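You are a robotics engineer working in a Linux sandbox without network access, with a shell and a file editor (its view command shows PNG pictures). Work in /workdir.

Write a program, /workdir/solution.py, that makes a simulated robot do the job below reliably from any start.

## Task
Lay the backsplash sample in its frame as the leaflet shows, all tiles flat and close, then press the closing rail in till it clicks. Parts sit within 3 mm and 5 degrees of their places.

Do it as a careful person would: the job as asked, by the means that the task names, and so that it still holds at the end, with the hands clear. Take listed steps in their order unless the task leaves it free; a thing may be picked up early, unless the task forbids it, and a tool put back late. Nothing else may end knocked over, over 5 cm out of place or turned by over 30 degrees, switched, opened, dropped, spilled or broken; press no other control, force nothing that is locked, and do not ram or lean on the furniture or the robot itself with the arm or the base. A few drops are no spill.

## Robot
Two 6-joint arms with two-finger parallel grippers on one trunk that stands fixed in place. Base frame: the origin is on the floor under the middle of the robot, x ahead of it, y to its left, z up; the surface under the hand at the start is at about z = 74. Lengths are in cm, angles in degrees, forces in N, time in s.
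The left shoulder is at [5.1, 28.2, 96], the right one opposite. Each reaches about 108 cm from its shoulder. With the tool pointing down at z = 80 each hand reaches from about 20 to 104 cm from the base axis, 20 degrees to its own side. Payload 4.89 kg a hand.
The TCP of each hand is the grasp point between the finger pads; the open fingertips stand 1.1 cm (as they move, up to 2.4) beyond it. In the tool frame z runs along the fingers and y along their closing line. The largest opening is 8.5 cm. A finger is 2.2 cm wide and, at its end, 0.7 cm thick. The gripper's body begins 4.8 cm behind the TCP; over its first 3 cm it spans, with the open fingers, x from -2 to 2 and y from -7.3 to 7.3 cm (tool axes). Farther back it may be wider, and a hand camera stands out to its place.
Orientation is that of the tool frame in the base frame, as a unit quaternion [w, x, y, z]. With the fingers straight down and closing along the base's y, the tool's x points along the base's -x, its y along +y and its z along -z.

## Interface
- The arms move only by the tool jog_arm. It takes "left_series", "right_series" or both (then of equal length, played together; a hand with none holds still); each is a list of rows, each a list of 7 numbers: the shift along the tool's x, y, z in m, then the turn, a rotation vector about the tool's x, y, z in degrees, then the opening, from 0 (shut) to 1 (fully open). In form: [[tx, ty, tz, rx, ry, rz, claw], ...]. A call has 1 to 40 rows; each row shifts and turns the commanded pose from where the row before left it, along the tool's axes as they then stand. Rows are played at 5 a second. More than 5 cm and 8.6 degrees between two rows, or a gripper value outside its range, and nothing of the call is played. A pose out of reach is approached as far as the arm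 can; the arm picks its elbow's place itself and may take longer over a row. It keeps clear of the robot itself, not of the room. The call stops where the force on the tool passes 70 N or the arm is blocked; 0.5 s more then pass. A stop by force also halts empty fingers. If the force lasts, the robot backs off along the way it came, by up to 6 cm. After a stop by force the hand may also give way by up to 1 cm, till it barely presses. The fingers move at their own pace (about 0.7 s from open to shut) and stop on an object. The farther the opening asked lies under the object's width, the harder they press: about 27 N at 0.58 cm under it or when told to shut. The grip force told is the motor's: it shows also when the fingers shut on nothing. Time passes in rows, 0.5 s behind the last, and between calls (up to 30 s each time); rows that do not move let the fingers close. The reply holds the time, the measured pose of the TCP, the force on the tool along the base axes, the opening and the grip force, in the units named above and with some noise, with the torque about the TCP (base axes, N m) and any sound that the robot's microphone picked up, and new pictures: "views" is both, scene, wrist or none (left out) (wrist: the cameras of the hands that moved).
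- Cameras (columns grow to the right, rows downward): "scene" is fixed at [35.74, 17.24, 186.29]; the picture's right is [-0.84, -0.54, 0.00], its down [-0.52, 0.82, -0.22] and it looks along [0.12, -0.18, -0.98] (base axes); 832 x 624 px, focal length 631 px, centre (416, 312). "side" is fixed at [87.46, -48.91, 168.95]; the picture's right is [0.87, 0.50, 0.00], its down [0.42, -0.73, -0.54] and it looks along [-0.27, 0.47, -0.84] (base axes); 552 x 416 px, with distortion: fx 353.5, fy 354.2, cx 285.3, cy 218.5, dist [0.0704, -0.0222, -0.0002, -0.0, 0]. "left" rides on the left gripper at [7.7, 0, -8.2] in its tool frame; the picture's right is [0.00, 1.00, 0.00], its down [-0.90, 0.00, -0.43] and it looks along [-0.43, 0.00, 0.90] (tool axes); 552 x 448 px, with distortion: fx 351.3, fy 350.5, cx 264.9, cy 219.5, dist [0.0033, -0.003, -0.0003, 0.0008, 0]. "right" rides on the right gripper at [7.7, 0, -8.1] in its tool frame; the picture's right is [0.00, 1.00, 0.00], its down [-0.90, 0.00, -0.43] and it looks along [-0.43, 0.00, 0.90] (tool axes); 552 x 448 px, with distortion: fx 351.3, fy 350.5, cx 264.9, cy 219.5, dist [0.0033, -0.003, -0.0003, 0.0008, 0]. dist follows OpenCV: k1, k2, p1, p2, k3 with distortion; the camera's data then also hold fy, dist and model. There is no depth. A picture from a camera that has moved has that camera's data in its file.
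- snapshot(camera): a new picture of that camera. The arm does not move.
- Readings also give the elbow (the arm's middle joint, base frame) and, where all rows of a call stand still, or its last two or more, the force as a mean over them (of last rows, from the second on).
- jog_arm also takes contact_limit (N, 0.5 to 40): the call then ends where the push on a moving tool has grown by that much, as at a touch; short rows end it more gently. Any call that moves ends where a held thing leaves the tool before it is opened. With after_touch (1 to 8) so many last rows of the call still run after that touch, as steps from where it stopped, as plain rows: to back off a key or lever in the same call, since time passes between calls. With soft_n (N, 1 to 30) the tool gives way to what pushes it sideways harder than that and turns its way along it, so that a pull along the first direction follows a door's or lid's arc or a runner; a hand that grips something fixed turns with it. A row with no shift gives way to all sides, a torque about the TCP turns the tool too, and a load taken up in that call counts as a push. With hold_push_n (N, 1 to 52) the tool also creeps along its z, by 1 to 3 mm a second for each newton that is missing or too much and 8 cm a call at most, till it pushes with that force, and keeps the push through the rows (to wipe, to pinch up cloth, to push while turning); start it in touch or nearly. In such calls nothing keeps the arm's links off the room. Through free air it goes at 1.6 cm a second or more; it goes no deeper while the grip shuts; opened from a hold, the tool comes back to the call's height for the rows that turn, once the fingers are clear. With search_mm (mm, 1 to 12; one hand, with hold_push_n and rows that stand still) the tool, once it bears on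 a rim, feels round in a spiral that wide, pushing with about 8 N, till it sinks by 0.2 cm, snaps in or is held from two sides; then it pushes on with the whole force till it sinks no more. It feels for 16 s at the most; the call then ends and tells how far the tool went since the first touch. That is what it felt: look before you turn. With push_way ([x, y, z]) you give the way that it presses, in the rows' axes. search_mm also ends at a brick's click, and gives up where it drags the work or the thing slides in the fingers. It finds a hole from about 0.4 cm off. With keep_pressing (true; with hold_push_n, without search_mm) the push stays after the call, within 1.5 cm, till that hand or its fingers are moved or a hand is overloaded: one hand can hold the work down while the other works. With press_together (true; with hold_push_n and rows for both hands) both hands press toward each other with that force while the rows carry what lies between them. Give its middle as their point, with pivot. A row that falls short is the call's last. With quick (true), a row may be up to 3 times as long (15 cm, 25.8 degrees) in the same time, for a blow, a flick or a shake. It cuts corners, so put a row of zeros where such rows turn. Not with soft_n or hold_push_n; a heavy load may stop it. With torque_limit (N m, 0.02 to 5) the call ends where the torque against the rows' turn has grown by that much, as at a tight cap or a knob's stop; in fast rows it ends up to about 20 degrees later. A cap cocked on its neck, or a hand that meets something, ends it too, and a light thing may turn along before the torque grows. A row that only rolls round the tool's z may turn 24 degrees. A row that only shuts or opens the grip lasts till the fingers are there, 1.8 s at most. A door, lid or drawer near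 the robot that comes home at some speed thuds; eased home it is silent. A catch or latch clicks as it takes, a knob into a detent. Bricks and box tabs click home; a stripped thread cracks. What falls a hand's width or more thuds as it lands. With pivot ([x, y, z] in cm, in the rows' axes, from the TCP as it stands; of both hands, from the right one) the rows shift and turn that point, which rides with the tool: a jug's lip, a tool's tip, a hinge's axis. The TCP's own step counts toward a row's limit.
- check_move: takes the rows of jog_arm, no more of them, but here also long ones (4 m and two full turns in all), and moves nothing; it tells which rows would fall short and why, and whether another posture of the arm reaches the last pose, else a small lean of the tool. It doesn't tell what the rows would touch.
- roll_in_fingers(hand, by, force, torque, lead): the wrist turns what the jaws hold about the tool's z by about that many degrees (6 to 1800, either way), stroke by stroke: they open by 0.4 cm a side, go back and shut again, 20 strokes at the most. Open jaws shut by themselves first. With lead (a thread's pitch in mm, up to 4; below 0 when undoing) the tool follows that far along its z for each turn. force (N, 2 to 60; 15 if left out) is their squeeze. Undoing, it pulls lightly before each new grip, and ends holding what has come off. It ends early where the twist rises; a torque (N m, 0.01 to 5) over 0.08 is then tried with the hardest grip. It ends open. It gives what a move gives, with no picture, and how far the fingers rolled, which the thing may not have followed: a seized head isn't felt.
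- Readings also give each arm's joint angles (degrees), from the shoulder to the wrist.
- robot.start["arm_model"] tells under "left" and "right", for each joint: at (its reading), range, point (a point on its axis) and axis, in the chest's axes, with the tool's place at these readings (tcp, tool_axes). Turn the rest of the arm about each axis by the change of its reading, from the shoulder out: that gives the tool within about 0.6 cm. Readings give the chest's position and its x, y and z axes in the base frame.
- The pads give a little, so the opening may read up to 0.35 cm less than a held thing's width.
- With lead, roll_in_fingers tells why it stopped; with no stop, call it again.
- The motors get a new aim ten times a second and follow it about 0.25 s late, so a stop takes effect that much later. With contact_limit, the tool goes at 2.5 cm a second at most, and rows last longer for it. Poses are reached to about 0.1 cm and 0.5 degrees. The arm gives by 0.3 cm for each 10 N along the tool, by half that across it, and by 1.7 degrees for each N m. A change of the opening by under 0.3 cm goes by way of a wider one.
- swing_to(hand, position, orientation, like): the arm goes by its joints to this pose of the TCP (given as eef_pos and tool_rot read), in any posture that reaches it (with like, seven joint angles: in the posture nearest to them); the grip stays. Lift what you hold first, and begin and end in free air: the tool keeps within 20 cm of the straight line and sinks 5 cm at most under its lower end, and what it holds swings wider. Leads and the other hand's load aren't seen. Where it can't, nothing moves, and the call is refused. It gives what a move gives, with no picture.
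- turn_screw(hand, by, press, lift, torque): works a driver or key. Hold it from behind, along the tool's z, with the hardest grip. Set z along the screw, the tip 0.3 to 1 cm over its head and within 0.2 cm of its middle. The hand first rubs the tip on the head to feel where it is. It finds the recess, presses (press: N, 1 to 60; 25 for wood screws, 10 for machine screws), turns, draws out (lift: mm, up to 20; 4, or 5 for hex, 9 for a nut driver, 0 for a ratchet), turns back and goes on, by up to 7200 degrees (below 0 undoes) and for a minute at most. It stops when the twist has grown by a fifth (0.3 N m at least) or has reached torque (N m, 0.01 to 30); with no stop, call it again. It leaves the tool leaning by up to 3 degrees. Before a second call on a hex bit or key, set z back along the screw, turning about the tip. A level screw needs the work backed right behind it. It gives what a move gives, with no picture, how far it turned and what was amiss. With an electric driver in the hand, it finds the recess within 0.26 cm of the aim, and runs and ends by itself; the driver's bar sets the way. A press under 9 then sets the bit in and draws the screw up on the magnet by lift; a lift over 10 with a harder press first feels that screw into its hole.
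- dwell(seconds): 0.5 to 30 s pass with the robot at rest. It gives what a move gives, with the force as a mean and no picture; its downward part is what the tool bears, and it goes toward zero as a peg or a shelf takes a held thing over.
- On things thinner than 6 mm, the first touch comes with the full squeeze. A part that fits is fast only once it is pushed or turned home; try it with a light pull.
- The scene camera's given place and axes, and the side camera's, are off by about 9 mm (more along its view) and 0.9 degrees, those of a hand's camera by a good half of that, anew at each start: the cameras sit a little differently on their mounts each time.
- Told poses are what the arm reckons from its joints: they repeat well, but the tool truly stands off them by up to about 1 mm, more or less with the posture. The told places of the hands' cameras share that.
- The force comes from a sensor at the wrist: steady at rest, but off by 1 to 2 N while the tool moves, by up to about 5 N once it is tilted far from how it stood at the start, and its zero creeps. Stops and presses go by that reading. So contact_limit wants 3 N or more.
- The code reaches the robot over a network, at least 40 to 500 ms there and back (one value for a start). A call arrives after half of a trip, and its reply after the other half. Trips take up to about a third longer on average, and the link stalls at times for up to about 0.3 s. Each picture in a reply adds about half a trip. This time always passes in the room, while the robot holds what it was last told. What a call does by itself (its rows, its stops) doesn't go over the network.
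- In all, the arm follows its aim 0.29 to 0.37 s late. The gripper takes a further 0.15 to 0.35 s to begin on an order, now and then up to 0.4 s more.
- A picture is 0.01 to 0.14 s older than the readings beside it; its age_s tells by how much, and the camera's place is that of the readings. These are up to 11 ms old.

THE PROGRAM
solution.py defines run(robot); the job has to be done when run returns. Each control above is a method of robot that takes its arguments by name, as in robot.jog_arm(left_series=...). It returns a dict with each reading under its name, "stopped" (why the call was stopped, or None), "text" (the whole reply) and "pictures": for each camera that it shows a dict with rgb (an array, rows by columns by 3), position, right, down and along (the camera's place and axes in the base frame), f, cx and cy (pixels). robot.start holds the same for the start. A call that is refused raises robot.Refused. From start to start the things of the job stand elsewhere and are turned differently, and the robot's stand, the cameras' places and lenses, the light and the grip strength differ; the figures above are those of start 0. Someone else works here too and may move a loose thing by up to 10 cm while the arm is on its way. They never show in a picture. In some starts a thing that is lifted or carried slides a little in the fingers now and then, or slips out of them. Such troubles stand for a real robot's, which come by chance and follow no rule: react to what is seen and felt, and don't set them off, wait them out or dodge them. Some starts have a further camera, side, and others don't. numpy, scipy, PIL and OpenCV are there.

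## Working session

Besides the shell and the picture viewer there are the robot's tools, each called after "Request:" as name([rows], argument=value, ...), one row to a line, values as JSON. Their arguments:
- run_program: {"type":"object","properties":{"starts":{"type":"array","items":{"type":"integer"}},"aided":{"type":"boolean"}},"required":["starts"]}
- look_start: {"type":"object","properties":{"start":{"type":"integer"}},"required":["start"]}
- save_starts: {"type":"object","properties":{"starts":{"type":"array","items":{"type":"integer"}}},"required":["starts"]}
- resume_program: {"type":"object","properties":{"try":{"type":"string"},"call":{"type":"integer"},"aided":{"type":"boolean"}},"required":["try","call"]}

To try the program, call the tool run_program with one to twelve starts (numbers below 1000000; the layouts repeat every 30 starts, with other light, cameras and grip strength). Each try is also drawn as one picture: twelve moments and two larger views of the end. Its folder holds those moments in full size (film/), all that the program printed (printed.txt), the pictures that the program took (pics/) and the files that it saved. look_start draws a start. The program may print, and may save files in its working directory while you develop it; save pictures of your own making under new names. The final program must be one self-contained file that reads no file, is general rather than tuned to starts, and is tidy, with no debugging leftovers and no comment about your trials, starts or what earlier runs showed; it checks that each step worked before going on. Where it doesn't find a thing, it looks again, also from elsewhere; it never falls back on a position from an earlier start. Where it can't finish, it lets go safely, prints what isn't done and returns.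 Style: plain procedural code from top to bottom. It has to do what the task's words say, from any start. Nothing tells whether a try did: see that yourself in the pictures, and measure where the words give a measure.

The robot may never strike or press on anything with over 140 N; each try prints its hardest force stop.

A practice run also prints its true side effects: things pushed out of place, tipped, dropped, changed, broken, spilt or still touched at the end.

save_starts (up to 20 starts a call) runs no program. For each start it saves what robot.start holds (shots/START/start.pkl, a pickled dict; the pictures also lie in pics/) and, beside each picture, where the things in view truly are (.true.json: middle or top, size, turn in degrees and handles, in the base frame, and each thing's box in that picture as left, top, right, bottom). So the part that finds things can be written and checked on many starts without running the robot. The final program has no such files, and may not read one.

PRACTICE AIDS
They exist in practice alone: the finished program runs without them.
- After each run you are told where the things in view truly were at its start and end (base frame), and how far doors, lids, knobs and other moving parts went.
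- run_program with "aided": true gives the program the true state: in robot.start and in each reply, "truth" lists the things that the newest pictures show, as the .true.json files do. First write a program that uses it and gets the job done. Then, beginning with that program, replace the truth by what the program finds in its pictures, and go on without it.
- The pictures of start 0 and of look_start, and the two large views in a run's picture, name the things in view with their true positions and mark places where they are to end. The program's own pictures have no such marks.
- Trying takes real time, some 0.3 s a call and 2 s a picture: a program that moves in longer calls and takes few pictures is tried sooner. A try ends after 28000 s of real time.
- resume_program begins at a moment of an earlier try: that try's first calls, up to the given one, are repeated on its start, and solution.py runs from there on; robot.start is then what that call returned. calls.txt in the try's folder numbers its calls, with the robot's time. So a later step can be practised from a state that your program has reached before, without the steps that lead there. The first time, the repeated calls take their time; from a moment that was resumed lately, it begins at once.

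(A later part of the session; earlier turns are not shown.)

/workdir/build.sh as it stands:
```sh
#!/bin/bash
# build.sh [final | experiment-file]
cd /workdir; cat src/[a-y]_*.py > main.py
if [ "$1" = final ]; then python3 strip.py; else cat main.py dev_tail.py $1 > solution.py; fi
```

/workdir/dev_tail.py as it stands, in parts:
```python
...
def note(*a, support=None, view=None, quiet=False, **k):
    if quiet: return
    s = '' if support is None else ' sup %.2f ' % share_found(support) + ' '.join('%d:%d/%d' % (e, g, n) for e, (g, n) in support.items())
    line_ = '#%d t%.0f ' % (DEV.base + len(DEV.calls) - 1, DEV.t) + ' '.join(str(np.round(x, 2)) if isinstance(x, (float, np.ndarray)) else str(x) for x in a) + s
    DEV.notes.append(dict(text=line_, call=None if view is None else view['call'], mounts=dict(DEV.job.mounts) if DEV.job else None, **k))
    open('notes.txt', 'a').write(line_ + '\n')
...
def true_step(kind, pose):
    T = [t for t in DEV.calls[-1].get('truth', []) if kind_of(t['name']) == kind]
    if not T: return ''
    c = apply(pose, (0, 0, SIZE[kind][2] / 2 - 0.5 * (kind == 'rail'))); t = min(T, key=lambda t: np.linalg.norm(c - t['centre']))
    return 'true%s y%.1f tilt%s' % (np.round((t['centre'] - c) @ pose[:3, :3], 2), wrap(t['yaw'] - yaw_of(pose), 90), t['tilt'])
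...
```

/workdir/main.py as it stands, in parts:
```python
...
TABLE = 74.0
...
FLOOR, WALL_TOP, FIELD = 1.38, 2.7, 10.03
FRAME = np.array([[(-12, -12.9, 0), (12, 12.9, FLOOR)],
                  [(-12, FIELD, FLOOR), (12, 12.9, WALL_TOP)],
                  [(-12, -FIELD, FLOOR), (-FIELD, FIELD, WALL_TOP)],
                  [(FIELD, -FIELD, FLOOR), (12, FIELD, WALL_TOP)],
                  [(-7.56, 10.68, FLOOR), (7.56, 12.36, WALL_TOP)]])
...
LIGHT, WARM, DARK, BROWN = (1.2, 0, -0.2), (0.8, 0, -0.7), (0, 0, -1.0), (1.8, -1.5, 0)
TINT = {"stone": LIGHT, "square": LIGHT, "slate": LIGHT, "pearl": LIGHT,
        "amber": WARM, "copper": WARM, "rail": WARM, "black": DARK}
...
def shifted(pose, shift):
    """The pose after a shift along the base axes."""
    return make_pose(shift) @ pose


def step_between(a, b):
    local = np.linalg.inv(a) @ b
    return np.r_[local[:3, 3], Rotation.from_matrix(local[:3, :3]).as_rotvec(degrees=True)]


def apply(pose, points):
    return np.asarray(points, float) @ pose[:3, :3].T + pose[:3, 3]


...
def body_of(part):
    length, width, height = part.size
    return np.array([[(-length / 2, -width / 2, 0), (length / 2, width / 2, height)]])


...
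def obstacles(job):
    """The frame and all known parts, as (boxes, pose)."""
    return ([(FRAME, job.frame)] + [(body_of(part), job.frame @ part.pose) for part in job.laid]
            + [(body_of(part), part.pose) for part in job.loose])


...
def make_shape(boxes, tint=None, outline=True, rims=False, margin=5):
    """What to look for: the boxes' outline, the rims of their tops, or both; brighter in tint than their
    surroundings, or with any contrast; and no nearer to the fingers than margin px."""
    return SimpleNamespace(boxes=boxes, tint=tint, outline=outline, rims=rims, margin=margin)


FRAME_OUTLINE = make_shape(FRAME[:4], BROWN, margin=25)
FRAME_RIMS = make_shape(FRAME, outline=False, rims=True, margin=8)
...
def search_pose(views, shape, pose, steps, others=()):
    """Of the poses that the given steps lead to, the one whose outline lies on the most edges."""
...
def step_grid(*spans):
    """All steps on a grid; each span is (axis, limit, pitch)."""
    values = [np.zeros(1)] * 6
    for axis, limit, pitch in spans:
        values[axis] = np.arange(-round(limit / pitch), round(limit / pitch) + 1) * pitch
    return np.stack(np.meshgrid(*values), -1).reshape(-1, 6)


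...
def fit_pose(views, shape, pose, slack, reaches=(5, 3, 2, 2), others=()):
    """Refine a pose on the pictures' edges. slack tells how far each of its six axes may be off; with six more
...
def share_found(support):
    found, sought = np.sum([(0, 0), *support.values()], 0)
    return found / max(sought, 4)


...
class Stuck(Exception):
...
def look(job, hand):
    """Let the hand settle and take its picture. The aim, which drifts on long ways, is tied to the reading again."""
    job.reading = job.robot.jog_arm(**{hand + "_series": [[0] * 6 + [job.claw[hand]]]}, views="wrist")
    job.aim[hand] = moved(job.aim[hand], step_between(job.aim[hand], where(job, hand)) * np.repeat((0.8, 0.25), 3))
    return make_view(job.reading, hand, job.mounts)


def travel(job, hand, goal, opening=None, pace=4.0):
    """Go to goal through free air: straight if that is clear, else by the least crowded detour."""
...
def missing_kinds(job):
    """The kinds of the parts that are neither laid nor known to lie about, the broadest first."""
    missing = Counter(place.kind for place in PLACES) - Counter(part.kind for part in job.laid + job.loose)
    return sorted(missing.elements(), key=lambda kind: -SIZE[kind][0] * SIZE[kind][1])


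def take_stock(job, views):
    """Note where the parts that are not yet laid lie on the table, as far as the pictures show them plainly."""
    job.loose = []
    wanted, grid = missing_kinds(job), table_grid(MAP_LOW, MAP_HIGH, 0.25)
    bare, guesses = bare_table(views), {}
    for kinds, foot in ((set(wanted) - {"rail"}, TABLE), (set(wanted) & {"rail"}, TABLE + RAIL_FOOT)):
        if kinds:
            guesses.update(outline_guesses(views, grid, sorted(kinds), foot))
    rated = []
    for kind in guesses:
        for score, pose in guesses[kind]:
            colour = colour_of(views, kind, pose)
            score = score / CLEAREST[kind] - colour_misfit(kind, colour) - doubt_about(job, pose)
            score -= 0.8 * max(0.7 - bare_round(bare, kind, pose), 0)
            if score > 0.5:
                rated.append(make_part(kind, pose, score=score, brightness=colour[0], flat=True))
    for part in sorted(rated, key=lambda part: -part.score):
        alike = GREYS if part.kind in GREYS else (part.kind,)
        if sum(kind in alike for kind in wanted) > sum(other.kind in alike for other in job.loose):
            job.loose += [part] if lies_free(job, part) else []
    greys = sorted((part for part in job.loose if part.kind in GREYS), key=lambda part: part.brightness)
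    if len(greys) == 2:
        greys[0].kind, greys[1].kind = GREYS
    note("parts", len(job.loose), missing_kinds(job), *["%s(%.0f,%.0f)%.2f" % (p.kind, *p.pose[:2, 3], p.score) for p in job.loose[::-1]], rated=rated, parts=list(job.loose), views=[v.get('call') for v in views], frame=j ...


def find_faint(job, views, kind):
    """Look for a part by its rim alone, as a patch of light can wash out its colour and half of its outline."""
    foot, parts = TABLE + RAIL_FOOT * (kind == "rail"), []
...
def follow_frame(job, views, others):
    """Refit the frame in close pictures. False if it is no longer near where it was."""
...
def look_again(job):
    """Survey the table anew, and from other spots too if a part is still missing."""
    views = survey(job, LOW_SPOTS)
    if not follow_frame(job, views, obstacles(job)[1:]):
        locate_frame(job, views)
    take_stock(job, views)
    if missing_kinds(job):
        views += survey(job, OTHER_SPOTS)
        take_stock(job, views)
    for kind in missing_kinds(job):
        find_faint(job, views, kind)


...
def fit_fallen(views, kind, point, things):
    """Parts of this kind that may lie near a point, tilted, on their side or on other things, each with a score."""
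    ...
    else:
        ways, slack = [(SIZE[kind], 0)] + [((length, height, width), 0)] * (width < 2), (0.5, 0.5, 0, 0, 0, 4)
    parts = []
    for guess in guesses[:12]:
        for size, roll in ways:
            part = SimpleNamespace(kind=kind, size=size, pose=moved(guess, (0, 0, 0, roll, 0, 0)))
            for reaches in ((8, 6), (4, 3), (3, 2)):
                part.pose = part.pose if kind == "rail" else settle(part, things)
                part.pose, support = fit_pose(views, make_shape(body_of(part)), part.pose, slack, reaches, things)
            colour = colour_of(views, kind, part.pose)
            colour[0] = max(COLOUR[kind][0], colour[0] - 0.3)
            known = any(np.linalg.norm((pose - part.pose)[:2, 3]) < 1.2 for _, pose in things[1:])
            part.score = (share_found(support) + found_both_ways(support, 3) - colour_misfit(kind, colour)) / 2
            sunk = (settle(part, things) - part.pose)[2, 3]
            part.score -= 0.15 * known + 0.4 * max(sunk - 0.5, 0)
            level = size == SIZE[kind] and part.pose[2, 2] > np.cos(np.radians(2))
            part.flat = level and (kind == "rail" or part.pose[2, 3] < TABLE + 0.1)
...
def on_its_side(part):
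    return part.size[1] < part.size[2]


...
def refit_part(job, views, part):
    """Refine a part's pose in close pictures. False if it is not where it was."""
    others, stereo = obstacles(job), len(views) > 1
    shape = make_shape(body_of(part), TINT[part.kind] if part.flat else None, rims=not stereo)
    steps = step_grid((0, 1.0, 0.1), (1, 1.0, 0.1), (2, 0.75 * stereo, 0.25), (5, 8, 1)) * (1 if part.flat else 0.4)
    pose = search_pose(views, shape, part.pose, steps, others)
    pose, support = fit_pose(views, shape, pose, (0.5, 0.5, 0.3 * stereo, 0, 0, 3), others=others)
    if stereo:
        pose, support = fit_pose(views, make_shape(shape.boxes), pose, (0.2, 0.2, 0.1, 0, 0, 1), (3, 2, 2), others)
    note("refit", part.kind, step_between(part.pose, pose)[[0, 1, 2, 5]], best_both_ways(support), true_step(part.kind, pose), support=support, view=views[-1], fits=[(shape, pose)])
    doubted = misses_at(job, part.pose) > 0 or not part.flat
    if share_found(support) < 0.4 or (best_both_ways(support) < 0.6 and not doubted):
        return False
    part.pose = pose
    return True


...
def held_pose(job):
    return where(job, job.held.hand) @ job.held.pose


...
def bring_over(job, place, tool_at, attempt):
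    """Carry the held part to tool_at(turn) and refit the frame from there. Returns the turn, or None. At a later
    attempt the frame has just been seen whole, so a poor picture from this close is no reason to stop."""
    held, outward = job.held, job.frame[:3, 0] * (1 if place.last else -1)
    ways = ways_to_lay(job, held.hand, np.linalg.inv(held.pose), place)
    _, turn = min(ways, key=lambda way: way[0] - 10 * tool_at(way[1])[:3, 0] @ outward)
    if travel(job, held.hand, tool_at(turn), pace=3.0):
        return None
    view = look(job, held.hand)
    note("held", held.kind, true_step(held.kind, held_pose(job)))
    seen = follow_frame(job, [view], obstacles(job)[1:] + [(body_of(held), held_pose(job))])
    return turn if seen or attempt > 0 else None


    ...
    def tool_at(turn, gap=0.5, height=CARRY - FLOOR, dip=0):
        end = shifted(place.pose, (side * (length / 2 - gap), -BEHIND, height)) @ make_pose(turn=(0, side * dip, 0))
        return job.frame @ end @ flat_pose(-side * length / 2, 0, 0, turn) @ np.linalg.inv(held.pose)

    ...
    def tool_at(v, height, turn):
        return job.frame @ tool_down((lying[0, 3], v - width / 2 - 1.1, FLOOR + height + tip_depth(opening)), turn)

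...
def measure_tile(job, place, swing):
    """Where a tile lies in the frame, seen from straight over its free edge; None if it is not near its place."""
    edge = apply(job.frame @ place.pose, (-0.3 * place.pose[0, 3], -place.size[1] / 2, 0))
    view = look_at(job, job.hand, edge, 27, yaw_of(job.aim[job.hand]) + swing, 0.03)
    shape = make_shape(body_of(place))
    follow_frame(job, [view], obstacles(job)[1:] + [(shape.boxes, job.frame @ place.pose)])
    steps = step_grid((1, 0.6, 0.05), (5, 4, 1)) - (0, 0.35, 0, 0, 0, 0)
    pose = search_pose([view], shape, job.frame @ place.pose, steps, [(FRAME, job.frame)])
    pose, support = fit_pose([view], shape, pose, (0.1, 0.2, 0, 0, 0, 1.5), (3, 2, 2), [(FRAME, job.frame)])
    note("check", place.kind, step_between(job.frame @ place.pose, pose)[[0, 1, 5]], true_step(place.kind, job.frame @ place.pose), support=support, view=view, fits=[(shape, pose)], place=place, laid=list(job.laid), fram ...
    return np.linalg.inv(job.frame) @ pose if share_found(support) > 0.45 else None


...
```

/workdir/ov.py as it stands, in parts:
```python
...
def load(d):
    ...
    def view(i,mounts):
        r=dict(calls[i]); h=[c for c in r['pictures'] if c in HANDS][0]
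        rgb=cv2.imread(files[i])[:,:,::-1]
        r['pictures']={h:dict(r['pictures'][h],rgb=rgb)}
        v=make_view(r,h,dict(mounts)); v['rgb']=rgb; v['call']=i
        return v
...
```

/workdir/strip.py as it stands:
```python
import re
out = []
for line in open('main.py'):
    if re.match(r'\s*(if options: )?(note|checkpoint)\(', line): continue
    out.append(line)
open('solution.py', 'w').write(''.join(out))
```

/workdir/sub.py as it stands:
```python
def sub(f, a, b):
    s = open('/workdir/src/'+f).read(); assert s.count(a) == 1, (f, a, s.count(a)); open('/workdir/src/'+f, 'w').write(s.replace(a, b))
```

View /workdir/pics/a.png

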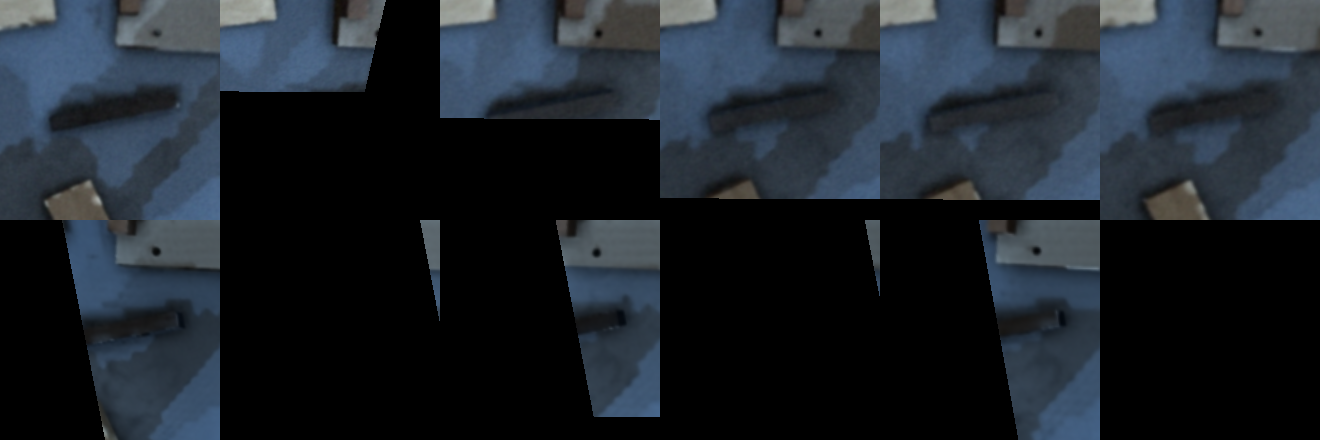

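```bash
cd /workdir && cp -r src src_v2 && python3 - <<'E'
from sub import sub
sub('b_vision.py', '''FRAME_OUTLINE = make_shape(''', '''def shape_of(part, tint=None, rims=False):
    """A part's shape in pictures, where blur makes a dark part look a little smaller than it is."""
    inset = INSET * (TINT[part.kind] == DARK)
    return make_shape(body_of(part) + inset * np.array([(1, 1, 0), (-1, -1, 0)]), tint, rims=rims)


INSET = 0.06
FRAME_OUTLINE = make_shape(''')
sub('d_finding.py', 'fit_pose(views, make_shape(body_of(part)), part.pose, slack, reaches, things)', 'fit_pose(views, shape_of(part), part.pose, slack, reaches, things)')
sub('e_picking.py', 'shape = make_shape(body_of(part), TINT[part.kind] if part.flat else None, rims=not stereo)', 'shape = shape_of(part, TINT[part.kind] if part.flat else None, rims=not stereo)')
sub('e_picking.py', 'fit_pose(views, make_shape(shape.boxes), pose,', 'fit_pose(views, shape_of(part), pose,')
E
./build.sh; cat > t53.py <<'E'
"""black strips after a fall or a miss: flat against on-side, for several insets"""
from ov import *
import main
main.note=lambda *a,**k:None
for d in sorted(glob.glob('runs/01[7-9]*')+glob.glob('runs/02*')+glob.glob('runs/030*')):
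    try: calls,notes,T,view=load(d)
    except Exception: continue
    for i,n in enumerate(notes):
        f=n.get('fallen')
        if not f or not isinstance(f,tuple) or f[0]!='black' or len(f)<5: continue
        kind,last,cs,things,frame=f
        V=[view(c,n['mounts']) for c in cs]
        tr=[t for t in calls[cs[-1]].get('truth',[]) if t['name']=='black strip' and np.hypot(*(np.array(t['centre'][:2])-last[:2,3]))<14]
        nxt=[m['text'].split()[4] for m in notes[i:] if 'gripped black' in m['text']][:2]
        out=[]
        for main.INSET in (0,.06,.09):
            P=fit_fallen(V,kind,np.r_[last[:2,3],TABLE+FLOOR],things)
            b=[max([p for p in P if on_its_side(p)==s],key=lambda p:p.score) for s in (False,True)]
            out.append('%.2f/%.2f%s'%(b[0].score,b[1].score,'*' if np.linalg.norm((b[0].pose-b[1].pose)[:2,3])>1 else ' '))
        print(d[5:],n['text'][:5],*out,b[0].pose[:3,3],'| true',[t['centre'][2] for t in tr],'next grips',nxt,flush=True)
E
timeout 570 python3 t53.py
```

```text
024_start213 #173  0.54/0.67  0.77/0.49  0.80/0.43  [ 60.78 -35.31  74.  ] | true [74.6] next grips ['0.0', '0.0']
024_start213 #187  0.62/0.77  0.85/0.50  0.86/0.50  [ 60.69 -35.31  74.  ] | true [74.6] next grips ['0.0', '0.0']
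024_start213 #201  0.65/0.81  0.84/0.56  0.89/0.51  [ 60.85 -35.34  74.  ] | true [74.6] next grips ['0.0', '0.0']
024_start213 #244  0.41/0.44* 0.76/0.39* 0.63/0.39* [80.76 -0.84 76.18] | true [] next grips ['0.0', '0.0']
024_start213 #258  0.36/0.39* 0.38/0.36* 0.36/0.39* [79.46 -3.52 76.7 ] | true [] next grips ['0.0', '1.65']
024_start213 #301  0.48/0.46* 0.54/0.35* 0.55/0.36* [83.73  3.05 74.  ] | true [] next grips ['0.0', '1.65']
024_start213 #315  0.66/0.44  0.60/0.48  0.72/0.50  [81.17  0.69 75.92] | true [] next grips ['1.65']
024_start213 #358  0.37/0.71* 0.47/0.85* 0.59/0.85* [79.24 -3.96 76.7 ] | true [] next grips ['1.65']
024_start213 #371  0.65/0.41  0.51/0.47  0.50/0.43* [79.42 -2.88 76.7 ] | true [] next grips ['1.65']
024_start213 #413  0.39/0.52* 0.46/0.82* 0.50/0.85* [79.28 -9.42 76.7 ] | true [] next grips ['1.65']
027_start213 #138  0.67/0.80  0.65/0.55  0.67/0.47  [ 61.63 -26.16  74.  ] | true [74.6] next grips ['1.65', '1.65']
027_start303 #169  0.81/0.77  0.93/0.53  0.90/0.59  [ 33.74 -19.43  74.  ] | true [74.6] next grips ['1.65']
027_start315 #166  0.65/0.67  0.82/0.58  0.79/0.60  [38.15  1.73 74.  ] | true [74.6] next grips ['1.64']
030_start420 #170  0.63/0.83  0.76/0.81  0.76/0.70  [ 40.62 -17.41  74.  ] | true [] next grips ['0.0', '1.63']
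030_start420 #184  0.62/0.70  0.76/0.63  0.76/0.64  [ 40.58 -17.49  74.  ] | true [] next grips ['1.63', '1.63']
030_start420 #211  0.75/0.63  0.86/0.66  0.83/0.68  [ 38.58 -19.87  74.  ] | true [] next grips ['1.63']
030_start428 #169  0.51/0.86  0.68/0.62  0.66/0.59  [ 42.42 -38.21  74.  ] | true [] next grips ['1.65']
030_start432 #151  0.64/0.69* 0.80/0.72  0.77/0.69  [ 58.84 -26.17  74.  ] | true [] next grips ['1.63', '1.63']
030_start432 #242  0.73/0.69  0.88/0.51* 0.83/0.47  [ 58.81 -26.19  74.  ] | true [] next grips ['1.63', '1.63']
030_start432 #255  0.71/0.77  0.83/0.71  0.83/0.77* [ 58.96 -26.15  74.  ] | true [] next grips ['1.63']
030_start438 #182  0.21/0.24  0.22/0.24  0.22/0.40  [ 52.64 -61.56  74.  ] | true [] next grips ['1.65']
030_start439 #107  0.65/0.80  0.60/0.90  0.59/0.90* [74.98 -5.12 76.7 ] | true [] next grips ['1.2', '0.0']
030_start439 #127  0.64/0.84  0.82/0.59  0.85/0.42  [ 63.99 -26.    74.  ] | true [] next grips ['0.0', '1.65']
030_start439 #141  0.69/0.81  0.89/0.52  0.97/0.36  [ 63.99 -26.    74.  ] | true [] next grips ['1.65', '1.65']
030_start442 #181  0.55/0.75  0.65/0.72* 0.76/0.65  [ 88.01 -35.47  74.  ] | true [] next grips ['1.64']
030_start443 #145  0.90/0.70  0.83/0.55  0.74/0.58  [ 42.69 -21.23  74.  ] | true [] next grips ['1.64', '1.64']
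```

```bash
cd /workdir && python3 - <<'E'
from sub import sub
sub('b_vision.py', '''    inset = INSET * (TINT[part.kind] == DARK)''', '''    inset = 0.07 * (TINT[part.kind] == DARK)''')
sub('b_vision.py', 'INSET = 0.06\n', '')
sub('f_laying.py', 'shape = make_shape(body_of(place))', 'shape = shape_of(place)')
sub('d_finding.py', '''    """Note where the parts that are not yet laid lie on the table, as far as the pictures show them plainly."""''',
 '''    """Note where the parts that are not yet laid lie on the table. True if the pictures show all of them plainly."""''')
sub('d_finding.py', '''frame=job.frame)


def find_faint''', '''frame=job.frame)
    return not missing_kinds(job) and all(part.score > 0.6 for part in job.loose)


def find_faint''')
sub('d_finding.py', '''    """Survey the table anew, and from other spots too if a part is still missing."""''', '''    """Survey the table anew, and from other spots too if a part is still missing or in doubt."""''')
sub('d_finding.py', '''    take_stock(job, views)
    if missing_kinds(job):
        views +=''', '''    if not take_stock(job, views):
        views +=''')
sub('g_run.py', '''    take_stock(job, views)
    if missing_kinds(job):
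        look_again''', '''    if not take_stock(job, views):
        look_again''')
sub('f_laying.py', '''    """Carry the held part to tool_at(turn) and refit the frame from there. Returns the turn, or None. At a later
    attempt the frame has just been seen whole, so a poor picture from this close is no reason to stop."""''',
'''    """Carry the held part to tool_at(turn) and refit the frame from there, or else from higher up. Returns the turn,
    or None. At a later attempt the frame has just been seen whole, so poor pictures are no reason to stop."""''')
sub('f_laying.py', '''    if travel(job, held.hand, tool_at(turn), pace=3.0):
        return None
    view = look(job, held.hand)
    note("held", held.kind, true_step(held.kind, held_pose(job)))
    seen = follow_frame(job, [view], obstacles(job)[1:] + [(body_of(held), held_pose(job))])
    return turn if seen or attempt > 0 else None
''', '''    for height in (0, 8):
        if travel(job, held.hand, shifted(tool_at(turn), (0, 0, height)), pace=3.0):
            return None
        view = look(job, held.hand)
        note("held", held.kind, height, true_step(held.kind, held_pose(job)))
        if follow_frame(job, [view], obstacles(job)[1:] + [(body_of(held), held_pose(job))]):
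            return turn
    return turn if attempt > 0 else None
''')
E
./build.sh; cat > t54.py <<'E'
from ov import *
import main
for d in sorted(glob.glob('runs/027*')):
    calls,notes,T,view=load(d)
    for n in notes:
        if 'check black' in n['text']:
            v=view(n['call'],n['mounts']); place,frame=n['place'],n['frame']; out=[]
            t=min([t for t in calls[n['call']]['truth'] if t['name']=='black strip'],key=lambda t:np.linalg.norm(t['centre']-apply(frame@place.pose,(0,0,.6))))
            true=apply(np.linalg.inv(frame@place.pose),t['centre'])[:2]
            for shape in (make_shape(body_of(place)),shape_of(place)):
                steps = step_grid((1, 0.6, 0.05), (5, 4, 1)) - (0, 0.35, 0, 0, 0, 0)
                pose = search_pose([v], shape, frame @ place.pose, steps, [(FRAME, frame)])
                pose, support = fit_pose([v], shape, pose, (0.1, 0.2, 0, 0, 0, 1.5), (3, 2, 2), [(FRAME, frame)])
                out+=[step_between(frame@place.pose,pose)[[0,1,5]],round(share_found(support),2)]
            print(d[-3:],true,*out)
E
python3 t54.py
```

```text
213 [-0.12  0.01] [-0.06  0.01 -0.02] 0.54 [-0.04  0.07 -0.05] 1.0
213 [-0.03  0.05] [-0.03  0.15 -0.11] 0.69 [0.01 0.1  0.18] 0.85
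302 [0.05 0.02] [-0.05  0.02  0.23] 0.83 [-0.01  0.05 -0.03] 0.98
302 [ 0.07 -0.03] [-0.06 -0.    0.16] 0.94 [ 0.02 -0.04  0.49] 0.74
303 [-0.05 -0.03] [-0.06  0.1   0.42] 0.79 [-0.04  0.09 -0.02] 1.0
303 [-0.02  0.02] [-0.01  0.17 -0.38] 0.78 [ 0.03  0.13 -0.18] 0.81
303 [-0.04  0.02] [ 0.01  0.18 -0.04] 0.69 [0.05 0.12 0.12] 0.92
305 [0.12 0.02] [-0.02  0.07  0.15] 0.85 [-0.02  0.1  -0.26] 0.95
305 [0.13 0.01] [-0.01  0.09 -0.3 ] 1.0 [ 0.01  0.05 -0.23] 0.66
307 [0.01 0.02] [-0.05  0.03  0.09] 0.91 [-0.01  0.04 -0.46] 0.94
307 [0.07 0.08] [ 0.    0.15 -0.35] 0.83 [0.07 0.1  0.11] 0.89
309 [-0.03  0.02] [-0.04  0.05  0.17] 0.87 [-0.    0.06 -0.18] 0.98
309 [0.   0.02] [ 0.01  0.13 -0.77] 0.76 [ 0.02  0.08 -0.28] 0.94
310 [-0.06 -0.04] [-0.06  0.06  0.17] 0.98 [-0.03  0.07 -0.15] 0.83
310 [-0.02 -0.04] [0.01 0.04 0.01] 0.85 [0.08 0.02 0.47] 0.98
311 [0.   0.01] [-0.06  0.07  0.33] 0.94 [-0.03  0.09  0.02] 1.0
311 [0.05 0.03] [0.02 0.11 0.17] 0.84 [0.08 0.06 0.51] 0.94
315 [0.05 0.04] [-0.05  0.11 -0.01] 1.0 [-0.02  0.1  -0.22] 0.94
315 [-0.08  0.05] [-0.01  0.09 -0.36] 0.76 [0.04 0.1  0.33] 0.91
316 [ 0.04 -0.01] [-0.02  0.08  0.07] 0.87 [ 0.01  0.07 -0.25] 0.96
316 [0.02 0.04] [ 0.02  0.19 -0.08] 0.71 [-0.    0.11  0.08] 0.95
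316 [0.01 0.06] [ 0.01  0.18 -0.08] 0.71 [0.03 0.11 0.13] 0.96
```

```bash
cd /workdir && for d in runs/01[2-5]* runs/020* runs/02[4-7]* runs/030*; do [ -f $d/notes.txt ] && awk -v d=$d '/gripped/{n++; k=$4} /left the tool/{printf "%s pick%d %s %s| ", substr(d,6), n, k, $2} END{if(n>8) printf "[%s %d picks] ", substr(d,6), n}' $d/notes.txt; done; echo
```

```text
[013_start10 10 picks] [013_start3 15 picks] [015_start17 14 picks] [015_start27 14 picks] [020_start1 14 picks] [020_start20 15 picks] [020_start24 15 picks] [020_start28 14 picks] [020_start4 15 picks] [020_start6 15 picks] 024_start210 pick7 copper t541| 024_start210 pick10 square t676| [024_start210 16 picks] [024_start213 9 picks] [024_start232 15 picks] 024_start24 pick1 stone t272| 024_start24 pick12 stone t941| 024_start24 pick16 stone t1410| [024_start24 19 picks] [024_start44 14 picks] [026_start231 15 picks] [027_start213 14 picks] [027_start302 14 picks] 027_start303 pick6 black t379| [027_start303 16 picks] [027_start305 14 picks] [027_start307 14 picks] 027_start309 pick2 stone t198| 027_start309 pick13 stone t723| [027_start309 16 picks] [027_start310 14 picks] 027_start311 pick1 stone t142| 027_start311 pick3 stone t218| [027_start311 17 picks] [027_start315 14 picks] 027_start316 pick5 slate t330| [027_start316 15 picks] 030_start420 pick8 black t501| [030_start420 17 picks] [030_start428 16 picks] 030_start432 pick1 stone t147| 030_start432 pick10 black t589| [030_start432 19 picks] [030_start433 15 picks] [030_start434 14 picks] [030_start438 16 picks] 030_start439 pick3 black t234| [030_start439 17 picks] [030_start442 15 picks] [030_start443 15 picks] [030_start445 16 picks] 
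```

```bash
cd /workdir; ./build.sh; python3 -c "import solution"
```

```text
(no output)
```

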